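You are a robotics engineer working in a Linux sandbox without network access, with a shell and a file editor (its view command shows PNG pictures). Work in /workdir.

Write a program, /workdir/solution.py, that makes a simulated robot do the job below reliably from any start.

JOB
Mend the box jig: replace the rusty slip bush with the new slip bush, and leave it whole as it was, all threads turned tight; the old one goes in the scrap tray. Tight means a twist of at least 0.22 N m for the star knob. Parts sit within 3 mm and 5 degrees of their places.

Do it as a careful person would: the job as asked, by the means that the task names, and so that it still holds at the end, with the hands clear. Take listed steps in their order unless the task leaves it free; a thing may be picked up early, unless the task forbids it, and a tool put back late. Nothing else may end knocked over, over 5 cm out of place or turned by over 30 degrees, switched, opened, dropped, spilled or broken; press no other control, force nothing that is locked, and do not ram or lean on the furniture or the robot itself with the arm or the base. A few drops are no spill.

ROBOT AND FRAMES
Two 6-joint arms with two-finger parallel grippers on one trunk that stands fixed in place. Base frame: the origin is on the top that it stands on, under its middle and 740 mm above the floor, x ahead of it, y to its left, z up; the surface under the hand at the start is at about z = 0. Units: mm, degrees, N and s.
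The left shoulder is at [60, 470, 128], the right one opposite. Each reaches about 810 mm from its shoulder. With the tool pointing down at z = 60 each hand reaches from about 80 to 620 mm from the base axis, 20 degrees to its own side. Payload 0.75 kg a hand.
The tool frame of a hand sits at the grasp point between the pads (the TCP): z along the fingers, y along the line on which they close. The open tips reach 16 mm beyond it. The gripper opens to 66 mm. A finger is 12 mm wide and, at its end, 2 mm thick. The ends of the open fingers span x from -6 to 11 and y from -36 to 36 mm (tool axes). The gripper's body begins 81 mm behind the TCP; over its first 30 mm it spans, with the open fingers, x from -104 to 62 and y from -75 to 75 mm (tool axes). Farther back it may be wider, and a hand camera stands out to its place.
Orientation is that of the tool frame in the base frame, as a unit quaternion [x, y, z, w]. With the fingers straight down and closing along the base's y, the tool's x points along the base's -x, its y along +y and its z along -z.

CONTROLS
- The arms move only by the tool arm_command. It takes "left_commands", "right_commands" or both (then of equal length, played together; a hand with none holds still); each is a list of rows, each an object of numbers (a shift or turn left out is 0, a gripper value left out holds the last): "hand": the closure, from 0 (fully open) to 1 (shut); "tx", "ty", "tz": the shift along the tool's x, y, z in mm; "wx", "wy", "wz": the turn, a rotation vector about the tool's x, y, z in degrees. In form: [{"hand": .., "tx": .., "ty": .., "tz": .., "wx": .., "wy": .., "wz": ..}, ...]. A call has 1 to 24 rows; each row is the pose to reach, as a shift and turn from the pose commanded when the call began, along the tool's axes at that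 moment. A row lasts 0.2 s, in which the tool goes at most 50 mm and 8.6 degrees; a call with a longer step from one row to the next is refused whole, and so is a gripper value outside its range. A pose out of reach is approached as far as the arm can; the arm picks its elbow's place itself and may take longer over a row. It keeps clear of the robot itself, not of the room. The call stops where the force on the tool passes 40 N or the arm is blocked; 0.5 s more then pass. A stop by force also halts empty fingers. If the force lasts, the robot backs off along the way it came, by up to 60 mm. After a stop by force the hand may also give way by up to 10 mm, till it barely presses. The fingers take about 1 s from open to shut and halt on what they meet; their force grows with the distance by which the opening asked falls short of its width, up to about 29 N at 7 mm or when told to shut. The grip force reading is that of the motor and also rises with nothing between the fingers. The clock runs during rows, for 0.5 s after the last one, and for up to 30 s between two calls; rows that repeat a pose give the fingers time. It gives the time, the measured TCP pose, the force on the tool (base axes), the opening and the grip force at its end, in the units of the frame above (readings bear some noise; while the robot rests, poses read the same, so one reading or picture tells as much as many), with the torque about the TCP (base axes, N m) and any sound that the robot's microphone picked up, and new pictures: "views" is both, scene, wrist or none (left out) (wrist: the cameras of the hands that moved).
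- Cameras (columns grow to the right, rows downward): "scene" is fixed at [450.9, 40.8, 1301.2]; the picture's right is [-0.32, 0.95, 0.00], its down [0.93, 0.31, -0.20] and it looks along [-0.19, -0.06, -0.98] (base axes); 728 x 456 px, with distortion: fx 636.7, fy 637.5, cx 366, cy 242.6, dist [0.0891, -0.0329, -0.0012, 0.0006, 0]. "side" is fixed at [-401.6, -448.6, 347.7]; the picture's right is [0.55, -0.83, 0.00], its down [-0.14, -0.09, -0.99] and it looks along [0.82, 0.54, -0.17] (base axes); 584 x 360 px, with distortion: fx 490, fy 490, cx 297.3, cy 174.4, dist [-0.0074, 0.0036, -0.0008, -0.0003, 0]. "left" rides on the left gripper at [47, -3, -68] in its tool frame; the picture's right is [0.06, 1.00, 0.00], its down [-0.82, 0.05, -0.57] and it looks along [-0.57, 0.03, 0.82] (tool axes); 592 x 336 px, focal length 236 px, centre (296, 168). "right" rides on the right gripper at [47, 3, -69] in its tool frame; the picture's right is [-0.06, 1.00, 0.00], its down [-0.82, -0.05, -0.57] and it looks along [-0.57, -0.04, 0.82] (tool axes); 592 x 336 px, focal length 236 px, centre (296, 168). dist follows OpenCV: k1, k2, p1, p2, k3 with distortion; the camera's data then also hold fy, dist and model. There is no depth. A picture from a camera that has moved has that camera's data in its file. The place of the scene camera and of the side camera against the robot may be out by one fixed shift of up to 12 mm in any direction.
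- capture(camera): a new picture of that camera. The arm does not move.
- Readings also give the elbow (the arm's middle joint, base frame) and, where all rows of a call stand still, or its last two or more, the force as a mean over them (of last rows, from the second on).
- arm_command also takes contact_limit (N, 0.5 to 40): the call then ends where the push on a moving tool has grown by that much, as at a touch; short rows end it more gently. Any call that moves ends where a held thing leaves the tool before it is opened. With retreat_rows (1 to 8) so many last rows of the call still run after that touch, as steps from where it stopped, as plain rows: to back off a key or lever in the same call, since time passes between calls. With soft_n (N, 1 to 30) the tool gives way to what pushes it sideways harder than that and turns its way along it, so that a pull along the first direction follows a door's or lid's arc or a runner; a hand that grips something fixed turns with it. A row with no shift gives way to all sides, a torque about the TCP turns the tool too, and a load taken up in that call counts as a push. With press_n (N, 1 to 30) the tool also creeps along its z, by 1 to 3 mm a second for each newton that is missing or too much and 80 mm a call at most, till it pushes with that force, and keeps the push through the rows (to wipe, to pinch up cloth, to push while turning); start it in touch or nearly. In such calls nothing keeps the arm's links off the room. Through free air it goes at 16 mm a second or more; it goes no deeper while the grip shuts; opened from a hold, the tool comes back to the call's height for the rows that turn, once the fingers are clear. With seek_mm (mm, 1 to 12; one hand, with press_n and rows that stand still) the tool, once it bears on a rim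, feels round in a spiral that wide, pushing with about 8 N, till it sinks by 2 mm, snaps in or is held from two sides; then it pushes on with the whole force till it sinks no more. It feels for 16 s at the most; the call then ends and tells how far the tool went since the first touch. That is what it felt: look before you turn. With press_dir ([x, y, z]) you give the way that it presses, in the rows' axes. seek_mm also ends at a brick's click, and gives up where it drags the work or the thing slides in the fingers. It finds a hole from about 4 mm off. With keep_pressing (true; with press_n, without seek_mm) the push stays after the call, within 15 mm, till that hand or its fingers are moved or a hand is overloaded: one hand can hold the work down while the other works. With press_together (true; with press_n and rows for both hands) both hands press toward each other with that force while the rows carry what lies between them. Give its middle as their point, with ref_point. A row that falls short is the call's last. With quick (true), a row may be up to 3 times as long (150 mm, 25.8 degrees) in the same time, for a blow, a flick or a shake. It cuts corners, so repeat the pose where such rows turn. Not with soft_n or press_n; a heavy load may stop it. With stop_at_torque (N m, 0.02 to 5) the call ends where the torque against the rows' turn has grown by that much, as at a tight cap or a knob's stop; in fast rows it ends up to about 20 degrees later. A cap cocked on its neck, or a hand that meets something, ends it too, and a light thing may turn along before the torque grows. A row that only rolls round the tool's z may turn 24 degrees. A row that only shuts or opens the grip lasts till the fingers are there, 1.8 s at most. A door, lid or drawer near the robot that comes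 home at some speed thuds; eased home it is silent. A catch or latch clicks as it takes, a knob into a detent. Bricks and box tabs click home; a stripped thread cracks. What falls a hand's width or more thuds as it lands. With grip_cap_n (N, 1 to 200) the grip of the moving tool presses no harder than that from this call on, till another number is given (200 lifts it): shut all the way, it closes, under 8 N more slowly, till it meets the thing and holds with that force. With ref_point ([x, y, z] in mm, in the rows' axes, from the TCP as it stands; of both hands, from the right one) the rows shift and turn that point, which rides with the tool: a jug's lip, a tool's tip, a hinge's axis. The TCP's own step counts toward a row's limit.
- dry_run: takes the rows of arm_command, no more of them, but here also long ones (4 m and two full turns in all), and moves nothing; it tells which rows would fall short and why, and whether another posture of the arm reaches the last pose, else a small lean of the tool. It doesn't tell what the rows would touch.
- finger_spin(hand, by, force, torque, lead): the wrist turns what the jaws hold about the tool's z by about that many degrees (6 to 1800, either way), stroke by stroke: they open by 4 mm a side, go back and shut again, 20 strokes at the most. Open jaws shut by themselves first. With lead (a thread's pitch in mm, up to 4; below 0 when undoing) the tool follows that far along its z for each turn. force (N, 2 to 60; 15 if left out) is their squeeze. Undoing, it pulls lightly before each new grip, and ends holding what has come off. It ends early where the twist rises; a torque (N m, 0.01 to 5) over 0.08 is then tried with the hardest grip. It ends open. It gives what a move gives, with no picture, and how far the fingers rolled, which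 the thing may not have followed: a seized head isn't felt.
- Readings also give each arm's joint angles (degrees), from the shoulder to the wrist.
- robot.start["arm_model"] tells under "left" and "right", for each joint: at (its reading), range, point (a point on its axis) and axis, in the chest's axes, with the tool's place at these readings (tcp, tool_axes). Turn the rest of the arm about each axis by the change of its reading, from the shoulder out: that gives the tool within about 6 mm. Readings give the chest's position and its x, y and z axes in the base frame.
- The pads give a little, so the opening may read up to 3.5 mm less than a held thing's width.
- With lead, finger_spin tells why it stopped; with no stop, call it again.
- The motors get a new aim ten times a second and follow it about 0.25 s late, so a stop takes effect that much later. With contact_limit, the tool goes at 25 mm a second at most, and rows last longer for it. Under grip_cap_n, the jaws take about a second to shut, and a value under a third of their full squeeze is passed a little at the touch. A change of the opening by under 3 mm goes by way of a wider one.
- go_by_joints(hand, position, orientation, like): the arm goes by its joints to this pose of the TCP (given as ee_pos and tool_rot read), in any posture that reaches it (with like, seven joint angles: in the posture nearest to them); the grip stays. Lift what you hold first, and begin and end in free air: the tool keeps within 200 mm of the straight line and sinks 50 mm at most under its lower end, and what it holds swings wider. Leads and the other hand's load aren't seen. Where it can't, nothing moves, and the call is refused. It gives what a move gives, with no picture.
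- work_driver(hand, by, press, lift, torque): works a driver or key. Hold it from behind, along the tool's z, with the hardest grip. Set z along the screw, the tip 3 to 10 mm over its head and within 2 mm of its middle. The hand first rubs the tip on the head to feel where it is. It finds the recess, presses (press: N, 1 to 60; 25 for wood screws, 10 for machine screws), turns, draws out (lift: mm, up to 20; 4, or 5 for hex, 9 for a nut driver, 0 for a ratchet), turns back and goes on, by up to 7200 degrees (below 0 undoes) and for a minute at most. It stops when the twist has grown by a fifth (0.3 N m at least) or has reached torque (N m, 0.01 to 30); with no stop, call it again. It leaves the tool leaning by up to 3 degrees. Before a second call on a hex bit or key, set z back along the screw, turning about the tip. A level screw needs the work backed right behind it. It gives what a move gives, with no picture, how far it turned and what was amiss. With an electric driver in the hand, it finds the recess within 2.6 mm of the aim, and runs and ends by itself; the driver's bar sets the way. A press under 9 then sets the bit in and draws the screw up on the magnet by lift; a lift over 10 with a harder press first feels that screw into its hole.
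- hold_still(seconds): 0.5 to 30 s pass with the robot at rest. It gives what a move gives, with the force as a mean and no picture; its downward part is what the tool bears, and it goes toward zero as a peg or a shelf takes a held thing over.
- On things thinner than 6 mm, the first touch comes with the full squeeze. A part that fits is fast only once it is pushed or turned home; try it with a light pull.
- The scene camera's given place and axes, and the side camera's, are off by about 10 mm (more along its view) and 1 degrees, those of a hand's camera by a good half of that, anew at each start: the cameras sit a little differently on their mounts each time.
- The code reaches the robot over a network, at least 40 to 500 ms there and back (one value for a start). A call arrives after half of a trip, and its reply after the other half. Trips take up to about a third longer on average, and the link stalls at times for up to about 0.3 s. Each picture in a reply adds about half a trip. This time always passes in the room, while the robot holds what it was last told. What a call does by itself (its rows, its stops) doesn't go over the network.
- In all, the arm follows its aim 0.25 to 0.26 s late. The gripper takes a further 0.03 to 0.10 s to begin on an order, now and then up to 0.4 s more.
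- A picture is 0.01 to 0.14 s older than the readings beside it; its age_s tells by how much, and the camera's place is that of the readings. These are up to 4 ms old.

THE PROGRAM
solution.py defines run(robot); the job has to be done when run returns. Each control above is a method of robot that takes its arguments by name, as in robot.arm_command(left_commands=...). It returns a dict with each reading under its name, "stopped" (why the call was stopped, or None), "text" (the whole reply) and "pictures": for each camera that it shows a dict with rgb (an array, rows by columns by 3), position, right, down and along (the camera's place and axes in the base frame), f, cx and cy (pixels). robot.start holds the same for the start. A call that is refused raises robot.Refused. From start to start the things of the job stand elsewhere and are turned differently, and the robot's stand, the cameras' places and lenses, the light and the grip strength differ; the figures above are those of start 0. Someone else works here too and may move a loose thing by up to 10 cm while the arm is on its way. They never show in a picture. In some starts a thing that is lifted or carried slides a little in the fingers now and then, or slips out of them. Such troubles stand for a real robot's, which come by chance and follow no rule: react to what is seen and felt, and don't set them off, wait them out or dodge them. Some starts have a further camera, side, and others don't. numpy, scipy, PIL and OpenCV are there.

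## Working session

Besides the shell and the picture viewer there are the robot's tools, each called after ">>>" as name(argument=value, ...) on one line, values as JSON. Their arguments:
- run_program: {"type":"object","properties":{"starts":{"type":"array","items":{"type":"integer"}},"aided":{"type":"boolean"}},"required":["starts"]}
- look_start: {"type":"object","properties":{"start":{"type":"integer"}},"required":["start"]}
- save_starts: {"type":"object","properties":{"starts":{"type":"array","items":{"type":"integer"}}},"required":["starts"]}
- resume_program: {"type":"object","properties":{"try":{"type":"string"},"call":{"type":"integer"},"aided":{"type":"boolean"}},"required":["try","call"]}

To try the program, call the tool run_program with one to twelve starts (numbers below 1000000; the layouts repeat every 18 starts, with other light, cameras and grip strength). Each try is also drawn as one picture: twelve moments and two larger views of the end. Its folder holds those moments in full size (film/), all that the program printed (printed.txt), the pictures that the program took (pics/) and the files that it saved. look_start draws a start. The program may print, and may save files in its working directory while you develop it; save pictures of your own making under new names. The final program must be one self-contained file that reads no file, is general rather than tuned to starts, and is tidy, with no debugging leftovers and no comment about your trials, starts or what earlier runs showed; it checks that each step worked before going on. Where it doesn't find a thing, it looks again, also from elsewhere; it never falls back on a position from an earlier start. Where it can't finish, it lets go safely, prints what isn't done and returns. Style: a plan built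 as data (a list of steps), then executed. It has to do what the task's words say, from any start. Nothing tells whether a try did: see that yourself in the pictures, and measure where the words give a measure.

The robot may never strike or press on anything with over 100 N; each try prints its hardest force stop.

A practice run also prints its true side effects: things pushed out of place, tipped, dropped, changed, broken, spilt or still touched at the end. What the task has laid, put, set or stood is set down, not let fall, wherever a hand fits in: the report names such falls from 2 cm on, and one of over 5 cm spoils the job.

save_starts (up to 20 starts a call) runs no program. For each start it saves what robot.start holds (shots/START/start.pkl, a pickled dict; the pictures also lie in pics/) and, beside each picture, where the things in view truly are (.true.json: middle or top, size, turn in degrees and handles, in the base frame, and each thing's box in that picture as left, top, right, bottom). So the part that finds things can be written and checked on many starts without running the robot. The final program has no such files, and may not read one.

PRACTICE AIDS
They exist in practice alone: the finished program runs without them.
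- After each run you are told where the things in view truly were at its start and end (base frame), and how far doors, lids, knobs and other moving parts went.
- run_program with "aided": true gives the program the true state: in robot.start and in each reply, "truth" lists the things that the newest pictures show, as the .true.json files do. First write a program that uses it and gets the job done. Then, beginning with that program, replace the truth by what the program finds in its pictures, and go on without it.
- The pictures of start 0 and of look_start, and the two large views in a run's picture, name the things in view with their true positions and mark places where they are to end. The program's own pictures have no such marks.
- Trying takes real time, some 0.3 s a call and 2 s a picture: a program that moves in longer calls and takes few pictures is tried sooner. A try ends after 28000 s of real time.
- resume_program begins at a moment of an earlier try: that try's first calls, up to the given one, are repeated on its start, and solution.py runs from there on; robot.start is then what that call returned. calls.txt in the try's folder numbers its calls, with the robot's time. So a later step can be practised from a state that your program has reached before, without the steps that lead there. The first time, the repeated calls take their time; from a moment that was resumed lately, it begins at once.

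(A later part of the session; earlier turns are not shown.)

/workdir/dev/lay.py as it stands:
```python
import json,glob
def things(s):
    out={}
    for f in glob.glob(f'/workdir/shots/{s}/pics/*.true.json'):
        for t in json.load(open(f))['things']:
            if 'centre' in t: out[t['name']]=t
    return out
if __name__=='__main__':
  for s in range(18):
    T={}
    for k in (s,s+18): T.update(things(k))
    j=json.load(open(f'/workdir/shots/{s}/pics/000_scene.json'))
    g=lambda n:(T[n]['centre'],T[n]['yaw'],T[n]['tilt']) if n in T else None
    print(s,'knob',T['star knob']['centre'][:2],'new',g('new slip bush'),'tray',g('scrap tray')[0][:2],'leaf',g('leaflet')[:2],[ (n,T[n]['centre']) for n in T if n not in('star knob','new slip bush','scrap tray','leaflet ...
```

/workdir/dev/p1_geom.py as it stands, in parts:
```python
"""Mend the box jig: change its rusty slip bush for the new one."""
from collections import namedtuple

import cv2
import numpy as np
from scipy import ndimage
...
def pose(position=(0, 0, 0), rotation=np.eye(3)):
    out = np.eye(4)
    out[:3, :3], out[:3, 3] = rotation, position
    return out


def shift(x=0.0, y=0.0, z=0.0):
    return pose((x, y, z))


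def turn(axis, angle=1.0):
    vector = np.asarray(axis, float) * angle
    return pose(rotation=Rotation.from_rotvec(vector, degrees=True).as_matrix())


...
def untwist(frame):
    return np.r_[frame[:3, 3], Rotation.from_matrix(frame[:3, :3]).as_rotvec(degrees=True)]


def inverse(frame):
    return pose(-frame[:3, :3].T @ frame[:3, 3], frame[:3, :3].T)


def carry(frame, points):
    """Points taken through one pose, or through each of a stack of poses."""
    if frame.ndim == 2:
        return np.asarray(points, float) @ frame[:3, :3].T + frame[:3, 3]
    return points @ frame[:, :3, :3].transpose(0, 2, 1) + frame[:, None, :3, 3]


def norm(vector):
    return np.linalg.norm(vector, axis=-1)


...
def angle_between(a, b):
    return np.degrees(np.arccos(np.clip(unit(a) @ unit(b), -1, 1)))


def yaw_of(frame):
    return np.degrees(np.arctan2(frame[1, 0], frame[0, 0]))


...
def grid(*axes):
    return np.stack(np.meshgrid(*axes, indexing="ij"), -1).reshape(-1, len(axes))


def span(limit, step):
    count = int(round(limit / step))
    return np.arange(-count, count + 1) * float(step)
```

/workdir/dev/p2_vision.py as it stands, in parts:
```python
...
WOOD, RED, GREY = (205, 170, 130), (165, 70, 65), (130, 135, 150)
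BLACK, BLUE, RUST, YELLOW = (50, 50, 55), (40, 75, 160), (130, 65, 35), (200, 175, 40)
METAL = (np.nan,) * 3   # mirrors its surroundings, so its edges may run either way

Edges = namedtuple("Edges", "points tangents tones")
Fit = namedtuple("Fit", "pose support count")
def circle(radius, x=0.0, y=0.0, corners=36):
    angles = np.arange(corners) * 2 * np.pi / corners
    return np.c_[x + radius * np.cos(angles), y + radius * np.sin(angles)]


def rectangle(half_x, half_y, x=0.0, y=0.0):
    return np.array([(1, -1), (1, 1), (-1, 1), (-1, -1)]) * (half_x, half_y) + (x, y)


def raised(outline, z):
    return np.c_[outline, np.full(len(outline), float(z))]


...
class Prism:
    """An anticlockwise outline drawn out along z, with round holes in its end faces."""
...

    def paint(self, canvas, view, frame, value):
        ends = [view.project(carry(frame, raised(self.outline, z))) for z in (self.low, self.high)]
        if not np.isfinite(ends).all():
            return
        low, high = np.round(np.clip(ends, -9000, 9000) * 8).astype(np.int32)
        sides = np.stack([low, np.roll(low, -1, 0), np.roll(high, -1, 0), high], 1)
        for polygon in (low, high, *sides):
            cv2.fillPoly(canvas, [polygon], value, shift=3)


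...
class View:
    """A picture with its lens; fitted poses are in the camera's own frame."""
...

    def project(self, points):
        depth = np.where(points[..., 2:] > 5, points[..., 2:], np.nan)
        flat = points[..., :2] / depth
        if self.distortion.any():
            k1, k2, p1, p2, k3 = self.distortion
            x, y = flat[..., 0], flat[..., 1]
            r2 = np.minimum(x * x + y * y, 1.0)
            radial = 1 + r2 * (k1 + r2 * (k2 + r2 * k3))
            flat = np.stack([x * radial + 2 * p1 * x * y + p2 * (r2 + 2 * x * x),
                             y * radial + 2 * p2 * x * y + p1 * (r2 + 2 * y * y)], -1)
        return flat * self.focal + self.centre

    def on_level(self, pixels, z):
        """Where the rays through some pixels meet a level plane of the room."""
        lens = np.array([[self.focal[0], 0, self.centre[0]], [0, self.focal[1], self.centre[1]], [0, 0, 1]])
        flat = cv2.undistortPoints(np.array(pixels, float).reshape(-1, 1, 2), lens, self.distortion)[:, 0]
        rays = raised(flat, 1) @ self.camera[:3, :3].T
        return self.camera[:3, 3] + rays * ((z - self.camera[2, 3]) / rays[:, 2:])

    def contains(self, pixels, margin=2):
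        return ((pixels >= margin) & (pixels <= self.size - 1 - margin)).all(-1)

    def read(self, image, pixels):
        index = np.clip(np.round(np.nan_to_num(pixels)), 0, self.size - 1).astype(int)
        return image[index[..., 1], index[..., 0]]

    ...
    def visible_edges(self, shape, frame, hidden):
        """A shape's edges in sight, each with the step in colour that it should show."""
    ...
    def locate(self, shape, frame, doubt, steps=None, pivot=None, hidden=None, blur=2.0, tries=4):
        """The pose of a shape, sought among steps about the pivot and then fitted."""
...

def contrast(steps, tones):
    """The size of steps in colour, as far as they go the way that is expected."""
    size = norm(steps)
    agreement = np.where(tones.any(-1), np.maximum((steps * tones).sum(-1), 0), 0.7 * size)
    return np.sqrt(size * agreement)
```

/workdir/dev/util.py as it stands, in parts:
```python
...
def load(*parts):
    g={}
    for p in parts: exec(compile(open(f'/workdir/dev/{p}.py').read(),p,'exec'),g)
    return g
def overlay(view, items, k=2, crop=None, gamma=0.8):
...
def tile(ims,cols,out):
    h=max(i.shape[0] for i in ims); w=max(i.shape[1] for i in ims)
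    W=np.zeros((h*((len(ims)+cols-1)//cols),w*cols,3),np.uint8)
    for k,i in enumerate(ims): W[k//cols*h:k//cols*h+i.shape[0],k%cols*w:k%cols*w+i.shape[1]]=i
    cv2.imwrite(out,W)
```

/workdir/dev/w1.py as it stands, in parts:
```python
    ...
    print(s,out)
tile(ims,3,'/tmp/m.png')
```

View /tmp/z.png

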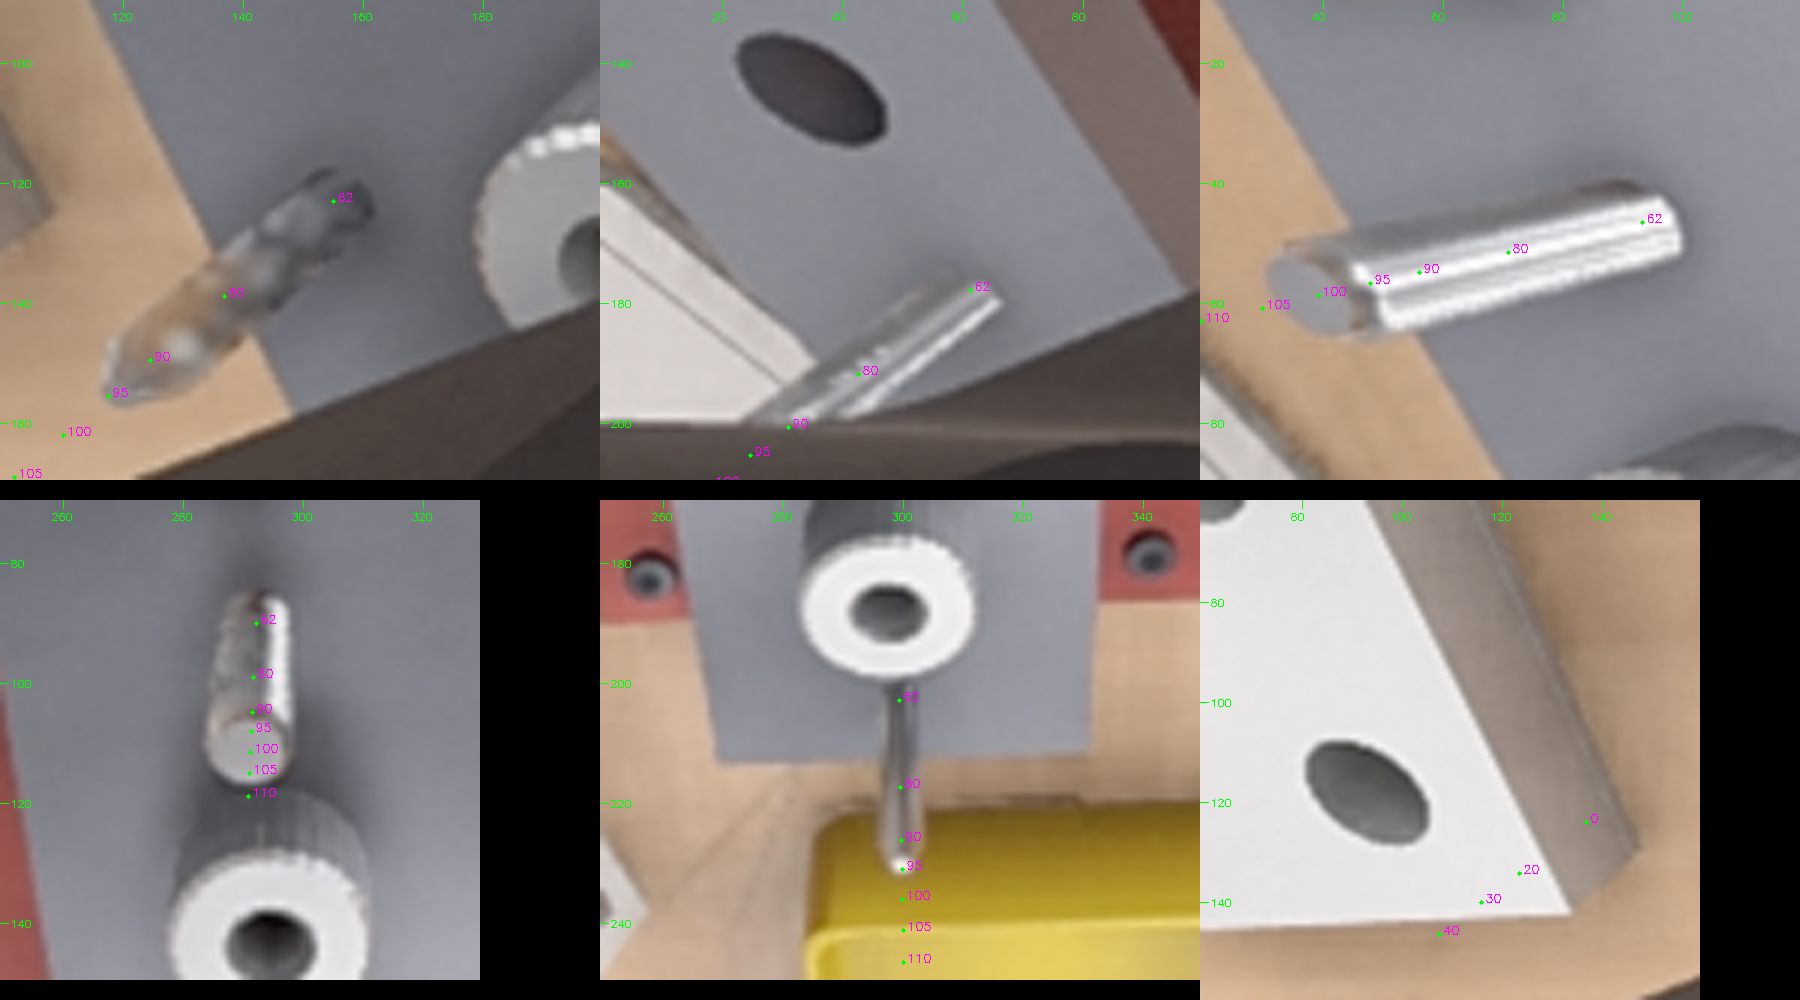

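```bash
cd /workdir; python - <<'E'
s=open('dev/p1_geom.py').read()
s=s.replace("from collections import namedtuple\n","from collections import namedtuple\nfrom dataclasses import dataclass\nfrom functools import cached_property\n")
open('dev/p1_geom.py','w').write(s)
s=open('dev/p2_vision.py').read()
s=s.replace('''    def paint(self, canvas''','''    @cached_property
    def surface(self):
        """Points that are spread over the walls and the upper face."""
        middle = self.outline.mean(0)
        rings = np.linspace(0, 1, int(norm(self.rim - middle).min() / 6) + 2)[:-1]
        levels = np.linspace(self.low, self.high, int((self.high - self.low) / 7) + 2)
        return np.concatenate([raised(self.rim, z) for z in levels]
                              + [raised(middle + ring * (self.rim[::2] - middle), self.high) for ring in rings])

    def paint(self, canvas''')
s=s.replace('''    def project(self, points):''','''    @cached_property
    def colours(self):
        """For each known colour, the pixels that come nearest to it."""
        tints, light = tint(self.smooth), self.smooth[..., 1]
        wood, wood_light = tint(np.array(WOOD)), 160.0
        for _ in range(3):
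            near = (norm(tints - wood) < 0.12) & (light > 70)
            if near.mean() > 0.02:
                wood, wood_light = np.median(tints[near], 0), np.median(light[near])
        known = {WOOD: wood, METAL: -0.15 * wood, **{c: tint(np.array(c)) for c in (RED, BLUE, RUST, YELLOW)}}
        nearest = np.argmin([norm(tints - value) for value in known.values()], 0)
        masks = {colour: nearest == number for number, colour in enumerate(known)}
        masks[BLACK] = masks[METAL] & (light < 0.62 * wood_light) | masks[WOOD] & (light < 0.35 * wood_light)
        masks[METAL] &= ~masks[BLACK]
        masks[WOOD] &= ~masks[BLACK]
        return masks

    def project(self, points):''')
s=s.replace('''    def on_level(self, pixels, z):
        """Where the rays through some pixels meet a level plane of the room."""
        lens = np.array([[self.focal[0], 0, self.centre[0]], [0, self.focal[1], self.centre[1]], [0, 0, 1]])
        flat = cv2.undistortPoints(np.array(pixels, float).reshape(-1, 1, 2), lens, self.distortion)[:, 0]
        rays = raised(flat, 1) @ self.camera[:3, :3].T
        return self.camera[:3, 3] + rays * ((z - self.camera[2, 3]) / rays[:, 2:])
''','''    def plan(self, mask, z):
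        """The cells of the bench, at some height, that lie in sight on a mask's pixels."""
        pixels = self.project(carry(inverse(self.camera), raised(CELLS, z)))
        return (self.contains(pixels) & self.read((mask > 0) & (self.hidden == 0), pixels)).reshape(PLAN_SIZE)
''')
s=s.replace('''Edges = namedtuple(''','''CELL = 3.0              # the bench is mapped in square cells
CELLS = grid(np.arange(-120, 660, CELL), np.arange(-720, 520, CELL))
PLAN_SIZE = tuple(len(np.unique(axis)) for axis in CELLS.T)

Edges = namedtuple(''')
s=s.replace('''def contrast(steps''','''def tint(rgb):
    """Red and blue against green, whatever the brightness."""
    logs = np.log(rgb + 8.0)
    return logs[..., ::2] - logs[..., 1:2]


def contrast(steps''')
s=s.replace("BLACK, BLUE, RUST, YELLOW = (50, 50, 55), (40, 75, 160), (130, 65, 35), (200, 175, 40)","BLACK, BLUE, RUST, YELLOW = (50, 50, 55), (40, 70, 150), (140, 72, 40), (200, 175, 40)")
open('dev/p2_vision.py','w').write(s)
E
cat > dev/p4_things.py <<'E'


# ---------------------------------------------------------------- things

BUSH_ROW = (-72.0, -32.0, 32.0, 72.0)       # along the jig, from its stud
PINS = (-104.4, 104.4)
PITCH, THREAD_LENGTH = 1.25, 7.5
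UPRIGHT = np.eye(4)


@dataclass(eq=False)
class Thing:
    """Something to be found; its frame has z up, and lies under its middle."""
    name: str
    shape: list
    colour: tuple
    half_size: tuple        # of its patch of colour, seen from above
    level: float            # the height of that patch
    rests: tuple            # the poses in which it lies still, each with the turn after which it looks alike


@dataclass(eq=False)
class Part(Thing):
    """A thing to be handled."""
    width: float            # between the pads
    waist: float            # the height at which the pads take it
    pad_offset: float       # of its axis along the tool's x
    grip_step: float        # the turn about its axis after which it can be gripped alike
    seat_level: float
    entry: float            # how far above its seat it meets the hole or the stud


def bush(name, colour):
    shape = [Prism(circle(7.9), 0, 18, colour, [(5.2,)]), Prism(circle(11.8), 18, 36, colour, [(5.2,)])]
    rests = ((UPRIGHT, 0), (shift(-22, 0, 12) @ turn(Y, 90), 360), (shift(z=36) @ turn(Y, 180), 0))
    return Part(name, shape, colour, (12, 12), 26, rests, 23, 27.5, 3, 15, 44, 18)


def star(corners=60):
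    angles = np.arange(corners) * 2 * np.pi / corners
    return circle(1, corners=corners) * (16.75 + 2.75 * np.sin(5 * angles))[:, None]


def bar_shape(foot):
    holes = [(6.35, 0, y) for y in BUSH_ROW] + [(3.1, 0, y) for y in PINS] + [(4.7, 0, 0)]
    return [Prism(rectangle(11, 113.8), foot, foot + 10, BLACK, holes)]


def jig_shape(empty=None, barred=True):
    """The jig with its bushes, but for one empty hole, and with or without its bar."""
    shape = [Prism(rectangle(60, 130), 0, 10, RED),
             Prism(rectangle(30, 117.6), 43.2, 62, GREY, [] if empty is None else [(8.15, 0, empty)])]
    shape += [Prism(rectangle(30, 15, 0, y), 10, 43, RED, traced=False) for y in (-100, 100)]
    shape += [Prism(circle(11.7, 0, y), 62, 80, METAL, [(5.2, 0, y)], traced=not barred)
              for y in BUSH_ROW if y != empty]
    shape += [Prism(circle(radius, 0, y, 12), 90 if barred else 62, top, METAL, traced=False)
              for radius, y, top in ((3, PINS[0], 95), (4, 0, 100), (3, PINS[1], 95))]
    return shape + bar_shape(80) if barred else shape


OLD, NEW = bush("rusty slip bush", RUST), bush("new slip bush", METAL)
BAR = Part("keeper bar", bar_shape(0), BLACK, (11, 114), 8, ((UPRIGHT, 180),), 22, 10, 3, 180, 80, 20)
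KNOB = Part("star knob", [Prism(circle(10), 0, 8, BLUE, [(4.5,)]), Prism(star(), 8, 24, BLUE, [(4.5,)])],
            BLUE, (16, 16), 18,
            ((UPRIGHT, 72), (shift(z=24) @ turn(Y, 180), 72),
             *((shift(-15, 0, 17.1) @ turn(Y, 90) @ turn(Z, spin), 360) for spin in (18, -18))),
            33.5, 16, 0, 36, 90, 10)
TRAY = Thing("scrap tray", [Prism(rectangle(55, 75), 0, 35, YELLOW, creases=False)],
             YELLOW, (55, 75), 18, ((UPRIGHT, 180),))
JIG = Thing("jig", jig_shape() + [Prism(circle(19.5), 90, 114, BLUE, traced=False)],
            RED, (60, 130), 10, ((UPRIGHT, 180),))


def patches(shown, half_size, count):
    """The places and turns at which an oblong best covers a patch of cells and nothing around it."""
    reach = span(norm(np.array(half_size)) + 14, CELL)
    offsets = grid(reach, reach)
    yaws = np.arange(-90, 90, 5.0) if half_size[0] != half_size[1] else np.zeros(1)
    scores = []
    for yaw in yaws:
        beyond = (np.abs(offsets @ turn(Z, yaw)[:2, :2]) - half_size).max(1)
        inside, around = beyond <= 0, (beyond > 5) & (beyond <= 14)
        stamp = (inside / inside.sum() - around / around.sum()).reshape(len(reach), -1)
        scores.append(cv2.filter2D(shown.astype(np.float32), -1, stamp, borderType=cv2.BORDER_CONSTANT).ravel())
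    best, turns = np.max(scores, 0), yaws[np.argmax(scores, 0)]
    for _ in range(count):
        cell = best.argmax()
        if best[cell] < 0.15:
            return
        yield shift(*CELLS[cell]) @ turn(Z, turns[cell])
        best[norm(CELLS - CELLS[cell]) < 2 * half_size[0]] = 0


def likeness(view, thing, fit):
    """From 0 to 1, how well a fit explains the edges and the colours that a picture shows."""
    if fit.count < 12:
        return 0.0
    cover, clear = view.cover(thing.shape, fit.pose), view.hidden == 0
    inside = (cv2.erode(cover, np.ones((5, 5), np.uint8)) > 0) & clear
    width = 2 * int(5 * view.focal[0] / max(fit.pose[2, 3], 50)) + 1
    around = (cv2.dilate(cover, np.ones((width, width), np.uint8)) > cover) & clear
    if inside.sum() < 20 or around.sum() < 20:
        return 0.0
    own = view.colours[thing.colour]
    filled = min(1.0, own[inside].mean() / 0.3) * np.sqrt(1 - view.colours[WOOD][inside].mean())
    return fit.support * filled * (1 - own[around].mean())


def search(view, thing, allowed, doubt=(8, 8, 2, 0.5, 0.5, 15)):
    """The likeliest pose of a thing that rests on the allowed cells of the bench, with its likeness."""
    found = [(0.0, None)]
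    to_camera, oblong = inverse(view.camera), thing.half_size[0] != thing.half_size[1]
    for spot in patches(view.plan(view.colours[thing.colour], thing.level) & allowed, thing.half_size, 3):
        for rest, period in thing.rests:
            yaws = np.arange(0, period, 72 if period == 72 else 45) if period and not oblong else [0]
            sweep = span(6, 2) if oblong else span(min(period / 2, 32 if period == 72 else 20), 8)
            slide = span(max(12, 0.35 * thing.half_size[0]), 3)
            for yaw in yaws:
                pivot = to_camera @ spot @ turn(Z, yaw)
                fit = view.locate(thing.shape, pivot @ rest, doubt, grid(slide, slide, [0], [0], [0], sweep),
                                  pivot, blur=1.2, tries=3 if len(yaws) == 1 else 1)
                found.append((likeness(view, thing, fit), view.camera @ fit.pose))
    return max(found, key=lambda entry: entry[0])
E
cat > dev/t1.py <<'E'
import sys; sys.path.insert(0,'/workdir/dev')
from util import *
from lay import things
globals().update(load('p1_geom','p2_vision','p3_arm','p4_things'))
ALL=np.ones(PLAN_SIZE,bool)
for s in map(int,sys.argv[1:]):
    st=pickle.load(open(f'shots/{s}/start.pkl','rb')); v=View(st['pictures']['scene']); T={**things(s%18),**things(s%18+18)}
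    t=time.time(); a,J=search(v,JIG,ALL,(15,15,10,1,1,5)); t1=time.time(); b,Tr=search(v,TRAY,ALL,(15,15,10,1,1,5)); t2=time.time()
    e=J[:2,3]-T['star knob']['centre'][:2]
    v.hidden|=v.cover(JIG.shape,inverse(v.camera)@J)
    solid=ndimage.binary_opening(v.plan(~v.colours[WOOD],10),np.ones((13,13)))
    c,N=search(v,NEW,~solid&(CELLS[:,1]<200).reshape(PLAN_SIZE),(8,8,8,1,1,15)); t3=time.time()
    print(s,'jig',round(a,2),e,round(J[2,3]),round(yaw_of(J),1),'tray',round(b,2),Tr[:2,3]-T['scrap tray']['centre'][:2]-e,round(yaw_of(Tr)),'new',round(c,2),None if N is None else (carry(N,[0,0,18])[:2]-T['new slip bush']['centre'][:2]-e,round(angle_between(N[:3,2],Z))),np.diff([t,t1,t2,t3]))
E
python dev/t1.py $(seq 0 35) | sed 's/array//'
```

```text
0 jig 0.74 [ -7.67 -12.16] 15 1.5 tray 0.78 [-9.98 -1.75] 2 new 0.22 (([-349.54,   43.09]), 90) [0.95 0.29 1.12]
1 jig 0.8 [-9.19 -1.54] -3 0.2 tray 0.93 [6.43 7.49] 0 new 0.26 (([249.14, 128.54]), 90) [0.91 0.33 1.39]
2 jig 0.83 [-5.92 -6.28] 19 -0.2 tray 0.94 [16.14 20.33] 0 new 0.37 (([193.7 ,   2.68]), 90) [1.06 0.32 1.3 ]
3 jig 0.92 [-13.36  -8.83] 0 -0.1 tray 0.84 [11.9  6.9] 0 new 0.3 (([148.1 , 210.13]), 90) [1.   0.45 1.4 ]
4 jig 0.79 [-14.74  -6.91] 33 1.2 tray 0.91 [ 1.59 17.61] 1 new 0.18 (([-306.7 ,  -74.23]), 90) [1.03 0.38 1.26]
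5 jig 0.77 [-13.17  -3.82] 0 -0.5 tray 0.83 [ 3.45 11.82] 0 new 0.32 (([338.24, 401.41]), 90) [1.   0.33 1.27]
6 jig 0.74 [-12.25  -2.42] 27 -0.6 tray 0.91 [17.34 16.58] -1 new 0.31 (([208.37, 138.4 ]), 90) [1.03 0.33 1.3 ]
7 jig 0.81 [-9.27  1.19] 7 -0.2 tray 0.95 [6.16 8.47] 0 new 0.29 (([159.78, -24.99]), 90) [1.12 0.42 1.54]
8 jig 0.87 [-8.26  1.95] 9 -0.0 tray 0.78 [-0.07  7.3 ] 0 new 0.39 (([188.75, -44.35]), 90) [1.06 0.39 1.4 ]
9 jig 0.89 [-10.25  -7.72] 18 0.1 tray 0.95 [10.4  15.99] 0 new 0.26 (([350.18, 240.14]), 90) [1.34 0.36 1.47]
10 jig 0.78 [-5.28 10.3 ] 16 0.6 tray 0.91 [11.57 16.59] 0 new 0.37 (([315.73, -78.37]), 90) [1.08 0.39 1.4 ]
11 jig 0.81 [ 18.01 -21.11] 7 -0.8 tray 0.88 [20.88 16.54] 0 new 0.5 (([ 298.32, -184.09]), 89) [1.07 0.41 1.39]
12 jig 0.86 [-9.56 15.  ] 11 -0.6 tray 0.82 [10.69  5.69] -1 new 0.24 (([247.24, -83.19]), 90) [1.13 0.35 1.34]
13 jig 0.85 [7.93 4.56] 9 0.5 tray 0.94 [ 9.09 13.46] 1 new 0.29 (([ 100.51, -143.19]), 90) [1.06 0.31 1.36]
14 jig 0.9 [17.45 -5.07] 6 -0.4 tray 0.9 [13.23 10.01] 0 new 0.33 (([105.42,   2.07]), 90) [1.08 0.37 1.36]
15 jig 0.89 [  2.48 -29.23] -3 -0.8 tray 0.95 [13.31 16.41] -1 new 0.27 (([ 42.18, -68.17]), 90) [1.01 0.31 1.3 ]
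16 jig 0.8 [ 5.46 -7.35] 32 -0.1 tray 0.83 [2.61 2.87] 0 new 0.4 (([115.03, -25.63]), 90) [0.99 0.31 1.22]
17 jig 0.83 [ 9.76 -4.14] -5 -0.1 tray 0.86 [9.66 9.29] 0 new 0.35 (([  67.65, -322.62]), 90) [1.   0.31 1.22]
18 jig 0.81 [0.63 9.64] 26 0.7 tray 0.88 [-2.07  8.85] 1 new 0.22 (([-354.25,  149.9 ]), 90) [0.91 0.29 1.16]
19 jig 0.8 [ 11.19 -10.6 ] 5 0.4 tray 0.9 [5.37 3.53] 0 new 0.33 (([201.95, -11.87]), 90) [0.91 0.28 1.17]
20 jig 0.83 [ 1.68 -3.38] 20 -0.6 tray 0.81 [ 9.62 12.77] -1 new 0.36 (([238.6 , 421.81]), 90) [0.87 0.28 1.13]
21 jig 0.88 [-2.99  1.41] -2 -1.2 tray 0.93 [20.48 16.63] -1 new 0.21 (([127.76, 396.61]), 90) [0.93 0.28 1.15]
22 jig 0.84 [-21.12 -28.55] -3 -0.5 tray 0.92 [12.6  19.02] 0 new 0.36 (([463.18, 157.8 ]), 90) [0.68 0.29 1.2 ]
23 jig 0.79 [-7.99  3.63] 19 0.2 tray 0.88 [1.95 1.48] 0 new 0.3 (([360.35, 286.02]), 90) [0.92 0.29 1.15]
24 jig 0.92 [-11.   -3.6] 3 0.0 tray 0.91 [13.52 13.18] 0 new 0.35 (([204.18,  50.81]), 90) [0.94 0.28 1.14]
25 jig 0.89 [-4.42  2.54] 3 0.6 tray 0.91 [ 9.13 10.34] 1 new 0.25 (([162.15, -23.28]), 90) [0.9  0.29 1.16]
26 jig 0.82 [-0.82 -7.19] 12 0.8 tray 0.91 [ 5.79 -0.23] 1 new 0.39 (([ 359.81, -121.86]), 90) [0.9  0.28 1.12]
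27 jig 0.82 [20.05 17.46] 11 0.1 tray 0.26 [12.54 14.87] -6 new 0.24 (([370.52, 237.33]), 90) [0.95 0.28 1.12]
28 jig 0.81 [ 2.78 -4.92] 14 -0.2 tray 0.95 [24.56 11.09] 0 new 0.25 (([-247.7 , -338.54]), 90) [0.92 0.29 1.27]
29 jig 0.87 [10.79 -4.15] 1 0.2 tray 0.91 [12.47  1.05] 0 new 0.35 (([ 303.43, -173.04]), 90) [1.14 0.34 1.35]
30 jig 0.75 [-0.67  8.04] 6 0.1 tray 0.62 [7.24 9.35] 0 new 0.19 (([237.28, -89.21]), 90) [0.92 0.41 1.47]
31 jig 0.91 [20.66 10.75] -4 0.0 tray 0.74 [7.43 1.5 ] 0 new 0.31 (([  82.46, -140.48]), 90) [1.1  0.33 1.36]
32 jig 0.7 [5.01 0.16] 16 -0.2 tray 0.59 [-3.74 -0.21] 0 new 0.33 (([150.52, -49.81]), 90) [0.83 0.34 1.37]
33 jig 0.89 [22.17 -0.89] 34 -0.2 tray 0.94 [14.46  8.12] 0 new 0.27 (([ 58.09, -83.6 ]), 90) [1.06 0.33 1.34]
34 jig 0.86 [17.27 18.11] -5 -0.2 tray 0.92 [ 9.87 10.76] -1 new 0.37 (([106.91, -14.  ]), 90) [1.09 0.38 1.35]
35 jig 0.79 [ 11.43 -20.76] 4 0.8 tray 0.87 [-0.48  3.78] 1 new 0.24 (([  76.1 , -173.36]), 90) [1.01 0.36 1.35]
```

```bash
cd /workdir; cat > dev/t2.py <<'E'
import sys; sys.path.insert(0,'/workdir/dev')
from util import *
from lay import things
globals().update(load('p1_geom','p2_vision','p3_arm','p4_things'))
ALL=np.ones(PLAN_SIZE,bool); ims=[]
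for s in (2,13,3):
    st=pickle.load(open(f'shots/{s}/start.pkl','rb')); v=View(st['pictures']['scene']); T={**things(s%18),**things(s%18+18)}
    a,J=search(v,JIG,ALL,(15,15,10,1,1,5)); b,Tr=search(v,TRAY,ALL,(15,15,10,1,1,5)); print(untwist(J),untwist(Tr),T['scrap tray'])
    C=inverse(v.camera); c=v.project(carry(C@J,[0,40,0])).astype(int); box=(max(0,c[0]-150),max(0,c[1]-110),c[0]+190,c[1]+130)
    ims.append(overlay(v,[(C@P,v.visible_edges(t.shape,C@P,v.hidden)) for t,P in((JIG,J),(TRAY,Tr))],2,box))
    im=np.zeros(v.rgb.shape,np.uint8)
    for k,m in v.colours.items(): im[m]=(255,255,255) if k is METAL else k[::-1]
    ims.append(cv2.resize(im[box[1]:box[3],box[0]:box[2]],None,fx=2,fy=2,interpolation=0))
    v.hidden|=v.cover(JIG.shape,inverse(v.camera)@J)
    solid=ndimage.binary_opening(v.plan(~v.colours[WOOD],10),np.ones((13,13)))
    print([p[:2,3] for p in patches(v.plan(v.colours[METAL],26)&~solid,(12,12),8)],T['new slip bush']['centre'])
tile(ims[::2]+ims[1::2],3,'/tmp/m.png')
E
python dev/t2.py | sed 's/array//g'
```

```text
[216.08 -76.28  18.87  -0.34  -0.2   -0.22] [202.22 214.05 -35.62   0.93  -0.25  -0.01] {'name': 'scrap tray', 'centre': [192.0, 200.0, 18.0], 'size': [150.0, 110.0, 35.0], 'yaw': -90.0, 'tilt': 0, 'foot_top_z': [0.0, 35.0], 'box': [353, 0, 499, 24]}
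[([ 351., -198.]), ([ 393., -369.]), ([ 465., -309.]), ([621., 270.]), ([609.,  -3.]), ([ 387., -336.]), ([ 375., -294.]), ([ 216., -366.])] [215.0, -360.0, 18.0]
[229.93 -15.44   8.9    0.02  -0.23   0.49] [209.02 268.02 -30.19   1.1   -0.16   0.7 ] {'name': 'scrap tray', 'centre': [192.0, 250.0, 18.0], 'size': [150.0, 110.0, 35.0], 'yaw': -90.0, 'tilt': 0, 'foot_top_z': [0.0, 35.0]}
[([393., -48.]), ([ 408., -222.]), ([ 645., -339.]), ([ 405., -186.]), ([ 402., -150.]), ([330., -87.]), ([ 402., -126.]), ([ 480., -231.])] [315.0, -90.0, 18.0]
[ 308.64 -128.83    0.26   -0.6     0.27   -0.06] [290.54 148.07 -36.89   0.12   0.18  -0.13] {'name': 'scrap tray', 'centre': [292.0, 150.0, 18.0], 'size': [150.0, 110.0, 35.0], 'yaw': -90.0, 'tilt': 0, 'foot_top_z': [0.0, 35.0], 'box': [311, 0, 466, 108]}
[([594., 216.]), ([ 588., -243.]), ([414., -51.]), ([ 432., -231.]), ([-114.,  378.]), ([ 423., -156.]), ([ 426., -183.]), ([645., -18.])] [303.0, -440.0, 12.0]
```

View /tmp/m.png

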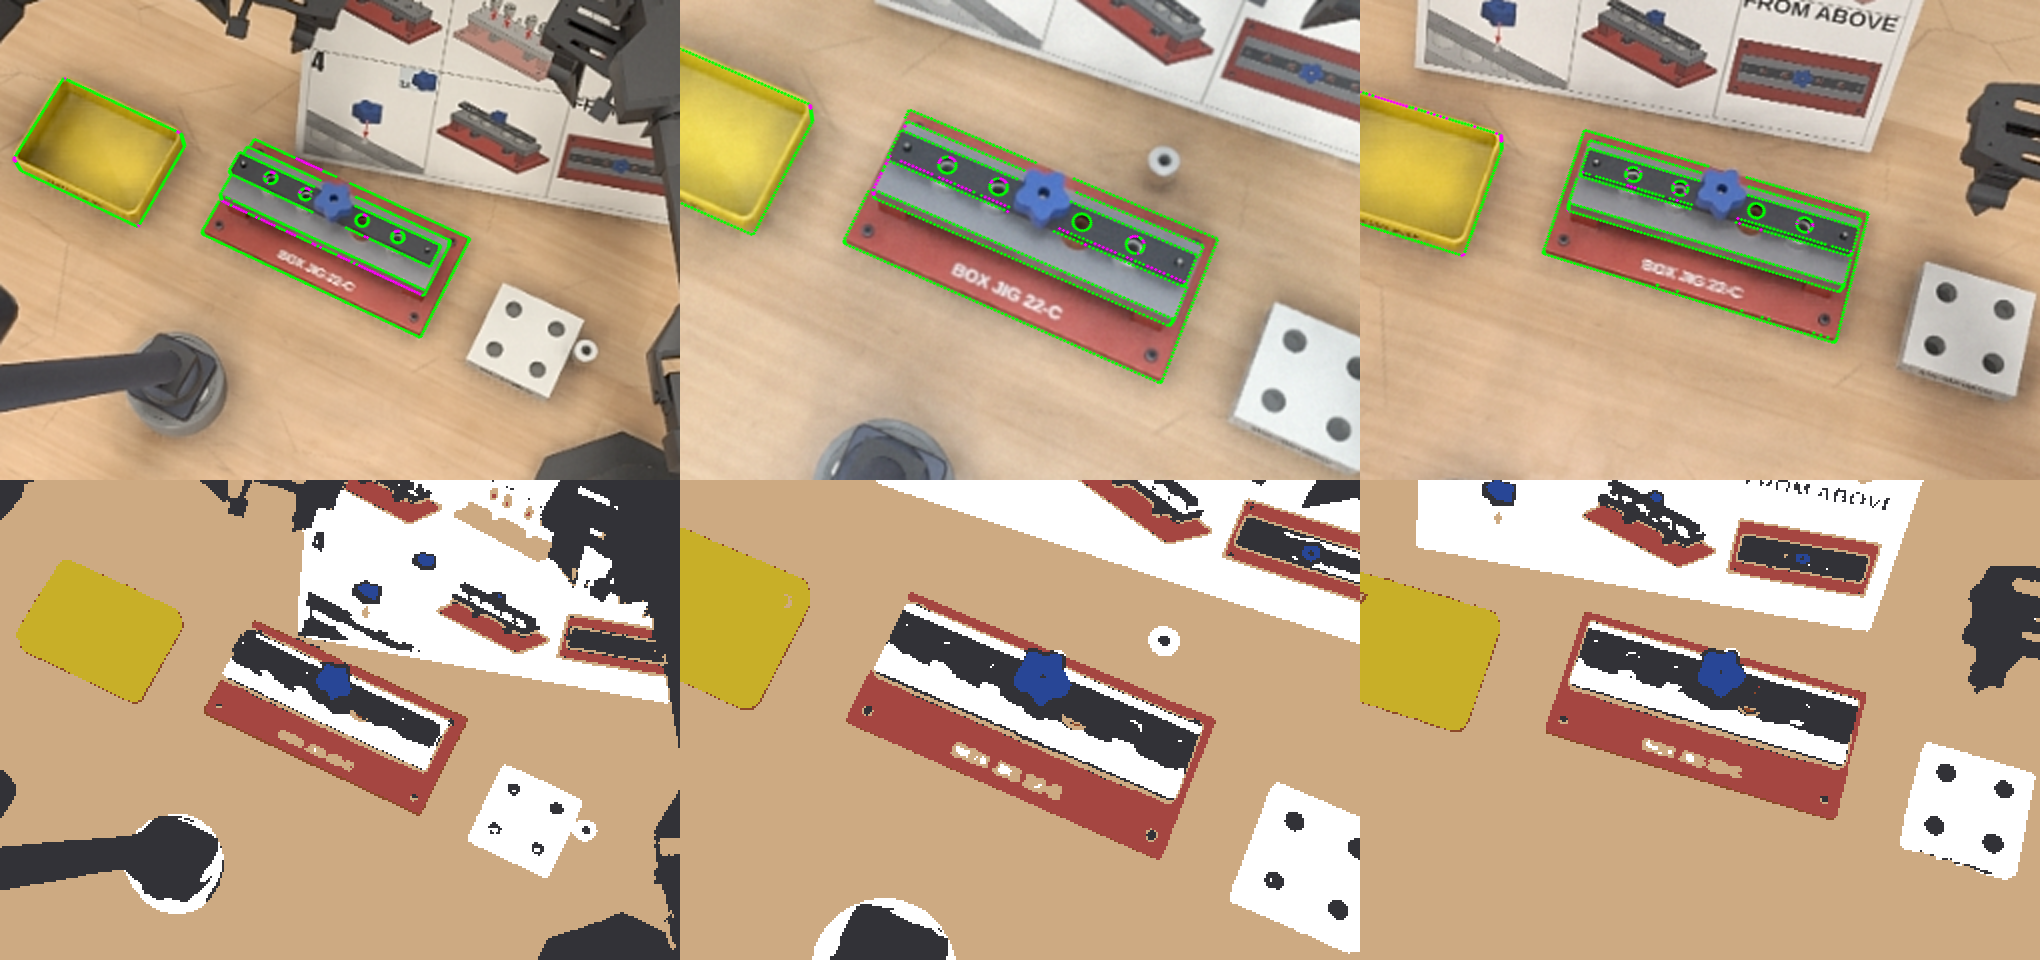

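```bash
cd /workdir; python - <<'E'
s=open('dev/p4_things.py').read()
s=s.replace('''[Prism(rectangle(55, 75), 0, 35, YELLOW, creases=False)],
             YELLOW, (55, 75), 18,''','''[Prism(rectangle(53, 73), 0, 35, YELLOW, creases=False)],
             YELLOW, (53, 73), 18,''')
s=s.replace('''    return fit.support * filled * (1 - own[around].mean())
''','''    ground = view.colours[WOOD] | view.colours[RED] | view.colours[YELLOW]
    return fit.support * filled * (1 - own[around].mean()) * (0.6 + 0.4 * ground[around].mean())
''')
s+='''

# ---------------------------------------------------------------- room to move

def surface(shape, frame):
    return carry(frame, np.concatenate([prism.surface for prism in shape]))


def outside_box(points, low, high):
    return np.maximum(np.subtract(low, points), points - high).max(1)


def room_for_hand(tool, obstacles, closed, opened):
    """The gaps that are left around the fingers, over their travel, and around the rest of the hand."""
    points = carry(inverse(tool), obstacles[norm(obstacles - carry(tool, (0, 0, -90))) < 210])
    x, y, back = points[:, 0], np.abs(points[:, 1]), 16 - points[:, 2]
    fingers = np.max([-back, back - 97, closed / 2 - y, y - opened / 2 - 2 - 0.42 * back,
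                      x - 9 - 0.19 * back, -1 - 0.38 * back - x], 0)
    body = np.minimum(outside_box(points, (-104, -75, -210), (62, 75, -81)),
                      outside_box(points, (30, -20, -81), (62, 20, -52)))
    lowest = carry(tool, np.r_[grid((-104, 62), (-75, 75), [-81]), grid([62], (-20, 20), [-52])])[:, 2].min()
    return fingers.min(initial=99), body.min(initial=lowest)


class Bench:
    """Where the bench is bare, and how high the things stand that are no part of the job."""

    def __init__(self, shoulders):
        self.bare = np.zeros(PLAN_SIZE, bool)
        self.clutter = np.zeros(PLAN_SIZE, bool)
        self.standing = np.zeros((0, 3))
        robot = [Prism(circle(46), 0, 50, BLACK), Prism(circle(26), 50, 600, BLACK)]
        for x, y, _ in shoulders:
            robot += [Prism(circle(115, x - 50, y), 0, 20, BLACK), Prism(circle(65, x - 20, y), 20, 160, BLACK)]
        self.robot = surface(robot, UPRIGHT)
        self.under_robot = near_to(self.robot, 8)

    def add_bare(self, view):
        pieces, _ = ndimage.label(ndimage.binary_opening(view.plan(view.colours[WOOD], 0), np.ones((4, 4))))
        self.bare |= (pieces > 0) & (np.bincount(pieces.ravel())[pieces] > (90 / CELL) ** 2)

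    def add_clutter(self, view):
        """Wide things may be tall, like the leaflet that leans back from its foot; the others are low."""
        lit = view.plan(~view.colours[BLACK], 0) & ~self.bare & ~self.under_robot
        wide = ndimage.binary_opening(ndimage.binary_closing(lit, np.ones((9, 9))) & ~self.bare, np.ones((14, 14)))
        self.clutter = ndimage.binary_dilation(wide, iterations=3) & ~self.bare
        pieces, count = ndimage.label(self.clutter)
        depth = ndimage.distance_transform_edt(~self.bare) * CELL
        tall = np.r_[0, ndimage.sum(self.clutter, pieces, np.arange(1, count + 1))][pieces] > (140 / CELL) ** 2
        heights = np.where(tall, np.clip(2.1 * depth, 0, 270), 22)
        chosen = self.clutter.copy()
        chosen[::2], chosen[:, ::2] = False, False
        self.standing = np.c_[CELLS[chosen.ravel()], heights[chosen]]


def near_to(points, distance):
    """The cells of the bench that lie within a distance of some points, as seen from above."""
    marked = np.ones(PLAN_SIZE, bool)
    index = np.round((points[:, :2] - CELLS[0]) / CELL).astype(int)
    marked[tuple(index[((index >= 0) & (index < PLAN_SIZE)).all(1)].T)] = False
    return ndimage.distance_transform_edt(marked) * CELL <= distance if not marked.all() else ~marked
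'''
open('dev/p4_things.py','w').write(s)
E
cat > dev/t1.py <<'E'
import sys; sys.path.insert(0,'/workdir/dev')
from util import *
from lay import things
globals().update(load('p1_geom','p2_vision','p3_arm','p4_things'))
ALL=np.ones(PLAN_SIZE,bool); ims=[]
for s in map(int,sys.argv[1:]):
    st=pickle.load(open(f'shots/{s}/start.pkl','rb')); v=View(st['pictures']['scene']); T={**things(s%18),**things(s%18+18)}
    t=time.time(); a,J=search(v,JIG,ALL,(15,15,10,1,1,5)); v.camera=shift(z=-J[2,3])@v.camera; J=shift(z=-J[2,3])@J
    t1=time.time(); b,Tr=search(v,TRAY,ALL); t2=time.time()
    e=J[:2,3]-T['star knob']['centre'][:2]
    B=Bench([(60,470,128),(60,-470,128)]); B.add_bare(v)
    v.hidden|=v.cover(JIG.shape,inverse(v.camera)@J)|v.cover(TRAY.shape,inverse(v.camera)@Tr)
    B.add_clutter(v)
    c,N=search(v,NEW,~B.clutter&~B.under_robot&(CELLS[:,1]<200).reshape(PLAN_SIZE),(8,8,8,1,1,15)); t3=time.time()
    print(s,'jig',round(a,2),e,round(yaw_of(J),1),'tray',round(b,2),Tr[:2,3]-T['scrap tray']['centre'][:2]-e,round(Tr[2,3]),round(yaw_of(Tr)),'new',round(c,2),None if N is None else (carry(N,[0,0,18])[:2]-T['new slip bush']['centre'][:2]-e,round(angle_between(N[:3,2],Z))),np.diff([t,t1,t2,t3]))
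    im=np.zeros(PLAN_SIZE+(3,),np.uint8); im[B.bare]=(90,140,190); im[B.clutter]=(255,255,255); im[B.under_robot]=(80,0,0)
    idx=np.round((B.standing[:,:2]-CELLS[0])/CELL).astype(int); im[idx[:,0],idx[:,1]]=np.c_[0*idx[:,0],np.clip(255-B.standing[:,2],0,255),0*idx[:,0]]
    ims.append(im[::-1,::-1])
tile(ims[:16],4,'/tmp/m.png')
E
python dev/t1.py $(seq 0 35) | sed 's/array//'
```

```text
0 jig 0.64 [ -7.67 -12.16] 1.5 tray 0.69 [-5.14 -3.88] 2 2 new 0.14 (([-345.27,   98.07]), 90) [1.03 0.32 1.32]
1 jig 0.8 [-9.19 -1.54] 0.2 tray 0.93 [-0.81  0.01] -6 0 new 0.62 (([1.22, 0.83]), 0) [0.99 0.32 1.29]
2 jig 0.82 [-5.92 -6.28] -0.2 tray 0.94 [1.39 0.51] -5 0 new 0.24 (([390.81,  -2.4 ]), 90) [0.88 0.28 1.15]
3 jig 0.92 [-13.36  -8.83] -0.1 tray 0.88 [ 0.85 -0.26] -5 0 new 0.46 (([ 4.93, -1.23]), 90) [0.87 0.28 1.15]
4 jig 0.77 [-14.74  -6.91] 1.2 tray 0.81 [-6.64 -1.42] -4 1 new 0.13 (([-314.25,  253.49]), 90) [0.87 0.28 1.14]
5 jig 0.74 [-13.17  -3.82] -0.5 tray 0.69 [ 4.77 -0.19] -4 -1 new 0.72 (([-0.63,  1.  ]), 0) [0.85 0.28 1.15]
6 jig 0.73 [-12.25  -2.42] -0.6 tray 0.76 [ 2.5  -0.51] -3 -1 new 0.2 (([ 165.49, -412.82]), 90) [0.87 0.28 1.13]
7 jig 0.79 [-9.27  1.19] -0.2 tray 0.95 [0.51 0.23] -5 0 new 0.3 (([241.55, 303.37]), 90) [0.88 0.29 1.17]
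8 jig 0.86 [-8.26  1.95] -0.0 tray 0.7 [-0.64  0.01] -5 0 new 0.37 (([ 87.26, -81.99]), 90) [0.86 0.28 1.13]
9 jig 0.88 [-10.25  -7.72] 0.1 tray 0.93 [0.1  1.32] -6 0 new 0.3 (([ 171.21, -438.3 ]), 90) [0.89 0.28 1.14]
10 jig 0.78 [-5.28 10.3 ] 0.6 tray 0.88 [-2.55  0.26] -5 0 new 0.15 (([-245.52,  234.49]), 90) [0.85 0.28 1.1 ]
11 jig 0.79 [ 18.01 -21.11] -0.8 tray 0.8 [ 3.96 -0.15] -3 0 new 0.11 (([-259.93, -195.62]), 90) [0.88 0.28 1.12]
12 jig 0.86 [-9.56 15.  ] -0.6 tray 0.93 [ 3.17 -0.  ] -3 -1 new 0.66 (([ 0.07, -1.42]), 0) [0.92 0.28 1.18]
13 jig 0.85 [7.93 4.56] 0.5 tray 0.93 [-0.77  1.96] -7 1 new 0.6 (([-0.19,  1.49]), 0) [0.9  0.28 1.23]
14 jig 0.9 [17.45 -5.07] -0.4 tray 0.85 [1.93 1.35] -7 0 new 0.41 (([ 94.  , -55.91]), 0) [0.95 0.29 1.22]
15 jig 0.89 [  2.48 -29.23] -0.8 tray 0.85 [ 3.1  -0.13] -8 -1 new 0.64 (([-0.99,  0.28]), 0) [0.94 0.28 1.22]
16 jig 0.8 [ 5.46 -7.35] -0.1 tray 0.83 [-1.73 -2.32] -1 0 new 0.21 (([  50.78, -425.27]), 90) [0.88 0.29 1.18]
17 jig 0.81 [ 9.76 -4.14] -0.1 tray 0.84 [1.24 0.94] -6 0 new 0.48 (([-0.46, -0.2 ]), 0) [0.92 0.28 1.17]
18 jig 0.79 [0.63 9.64] 0.7 tray 0.81 [-5.43 -1.19] 0 1 new 0.33 (([ 298.77, -261.21]), 90) [0.89 0.29 1.21]
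19 jig 0.8 [ 11.19 -10.6 ] 0.4 tray 0.87 [-3.12 -2.44] -4 1 new 0.18 (([  78.84, -293.93]), 90) [0.91 0.28 1.2 ]
20 jig 0.82 [ 1.68 -3.38] -0.6 tray 0.78 [ 0.23 -1.42] -1 -2 new 0.41 (([192.13, -20.64]), 90) [0.87 0.29 1.19]
21 jig 0.88 [-2.99  1.41] -1.2 tray 0.94 [8.36 3.92] -6 -1 new 0.34 (([116.24, 563.13]), 90) [0.9  0.29 1.18]
22 jig 0.84 [-21.12 -28.55] -0.5 tray 0.75 [ 1.69 -0.86] -4 -1 new 0.29 (([ 212.13, -378.78]), 90) [0.66 0.27 1.23]
23 jig 0.79 [-7.99  3.63] 0.2 tray 0.91 [-2.65 -2.76] 0 0 new 0.81 (([0.63, 1.3 ]), 0) [0.87 0.28 1.14]
24 jig 0.92 [-11.   -3.6] 0.0 tray 0.89 [0.89 1.59] -6 0 new 0.35 (([197.59, -44.06]), 90) [0.89 0.28 1.14]
25 jig 0.87 [-4.42  2.54] 0.6 tray 0.89 [-1.28  1.58] -6 1 new 0.2 (([450.64, 180.26]), 90) [0.88 0.27 1.14]
26 jig 0.81 [-0.82 -7.19] 0.8 tray 0.77 [-4.13 -0.82] -8 1 new 0.32 (([ 350.41, -122.89]), 90) [0.86 0.27 1.1 ]
27 jig 0.78 [20.05 17.46] 0.1 tray 0.15 [12.56  8.8 ] 0 -13 new 0.78 (([-1.38,  0.34]), 0) [0.87 0.27 1.07]
28 jig 0.8 [ 2.78 -4.92] -0.2 tray 0.72 [ 1.34 -1.93] 1 0 new 0.2 (([-257.18,   36.76]), 90) [0.84 0.27 1.06]
29 jig 0.87 [10.79 -4.15] 0.2 tray 0.92 [0.94 0.1 ] -8 0 new 0.65 (([ 0.05, -0.98]), 0) [0.85 0.28 1.1 ]
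30 jig 0.71 [-0.67  8.04] 0.1 tray 0.52 [-0.06  0.73] -4 0 new 0.62 (([-0.02, -0.22]), 0) [0.67 0.27 1.12]
31 jig 0.91 [20.66 10.75] 0.0 tray 0.86 [-0.36 -1.56] 0 0 new 0.24 (([  82. , -130.6]), 90) [0.87 0.28 1.11]
32 jig 0.64 [5.01 0.16] -0.2 tray 0.63 [ 0.68 -1.4 ] -1 0 new 0.28 (([-105.94, -186.1 ]), 90) [0.62 0.28 1.14]
33 jig 0.89 [22.17 -0.89] -0.2 tray 0.72 [-1.56 -2.39] -1 0 new 0.18 (([  -3.98, -442.97]), 90) [0.89 0.27 1.14]
34 jig 0.86 [17.27 18.11] -0.2 tray 0.91 [2.15 1.8 ] -4 0 new 0.68 (([-2.02,  0.32]), 0) [0.9  0.28 1.14]
35 jig 0.79 [ 11.43 -20.76] 0.8 tray 0.63 [-3.14 -3.58] -1 3 new 0.31 (([-307.83,   10.01]), 90) [0.84 0.27 1.07]
```

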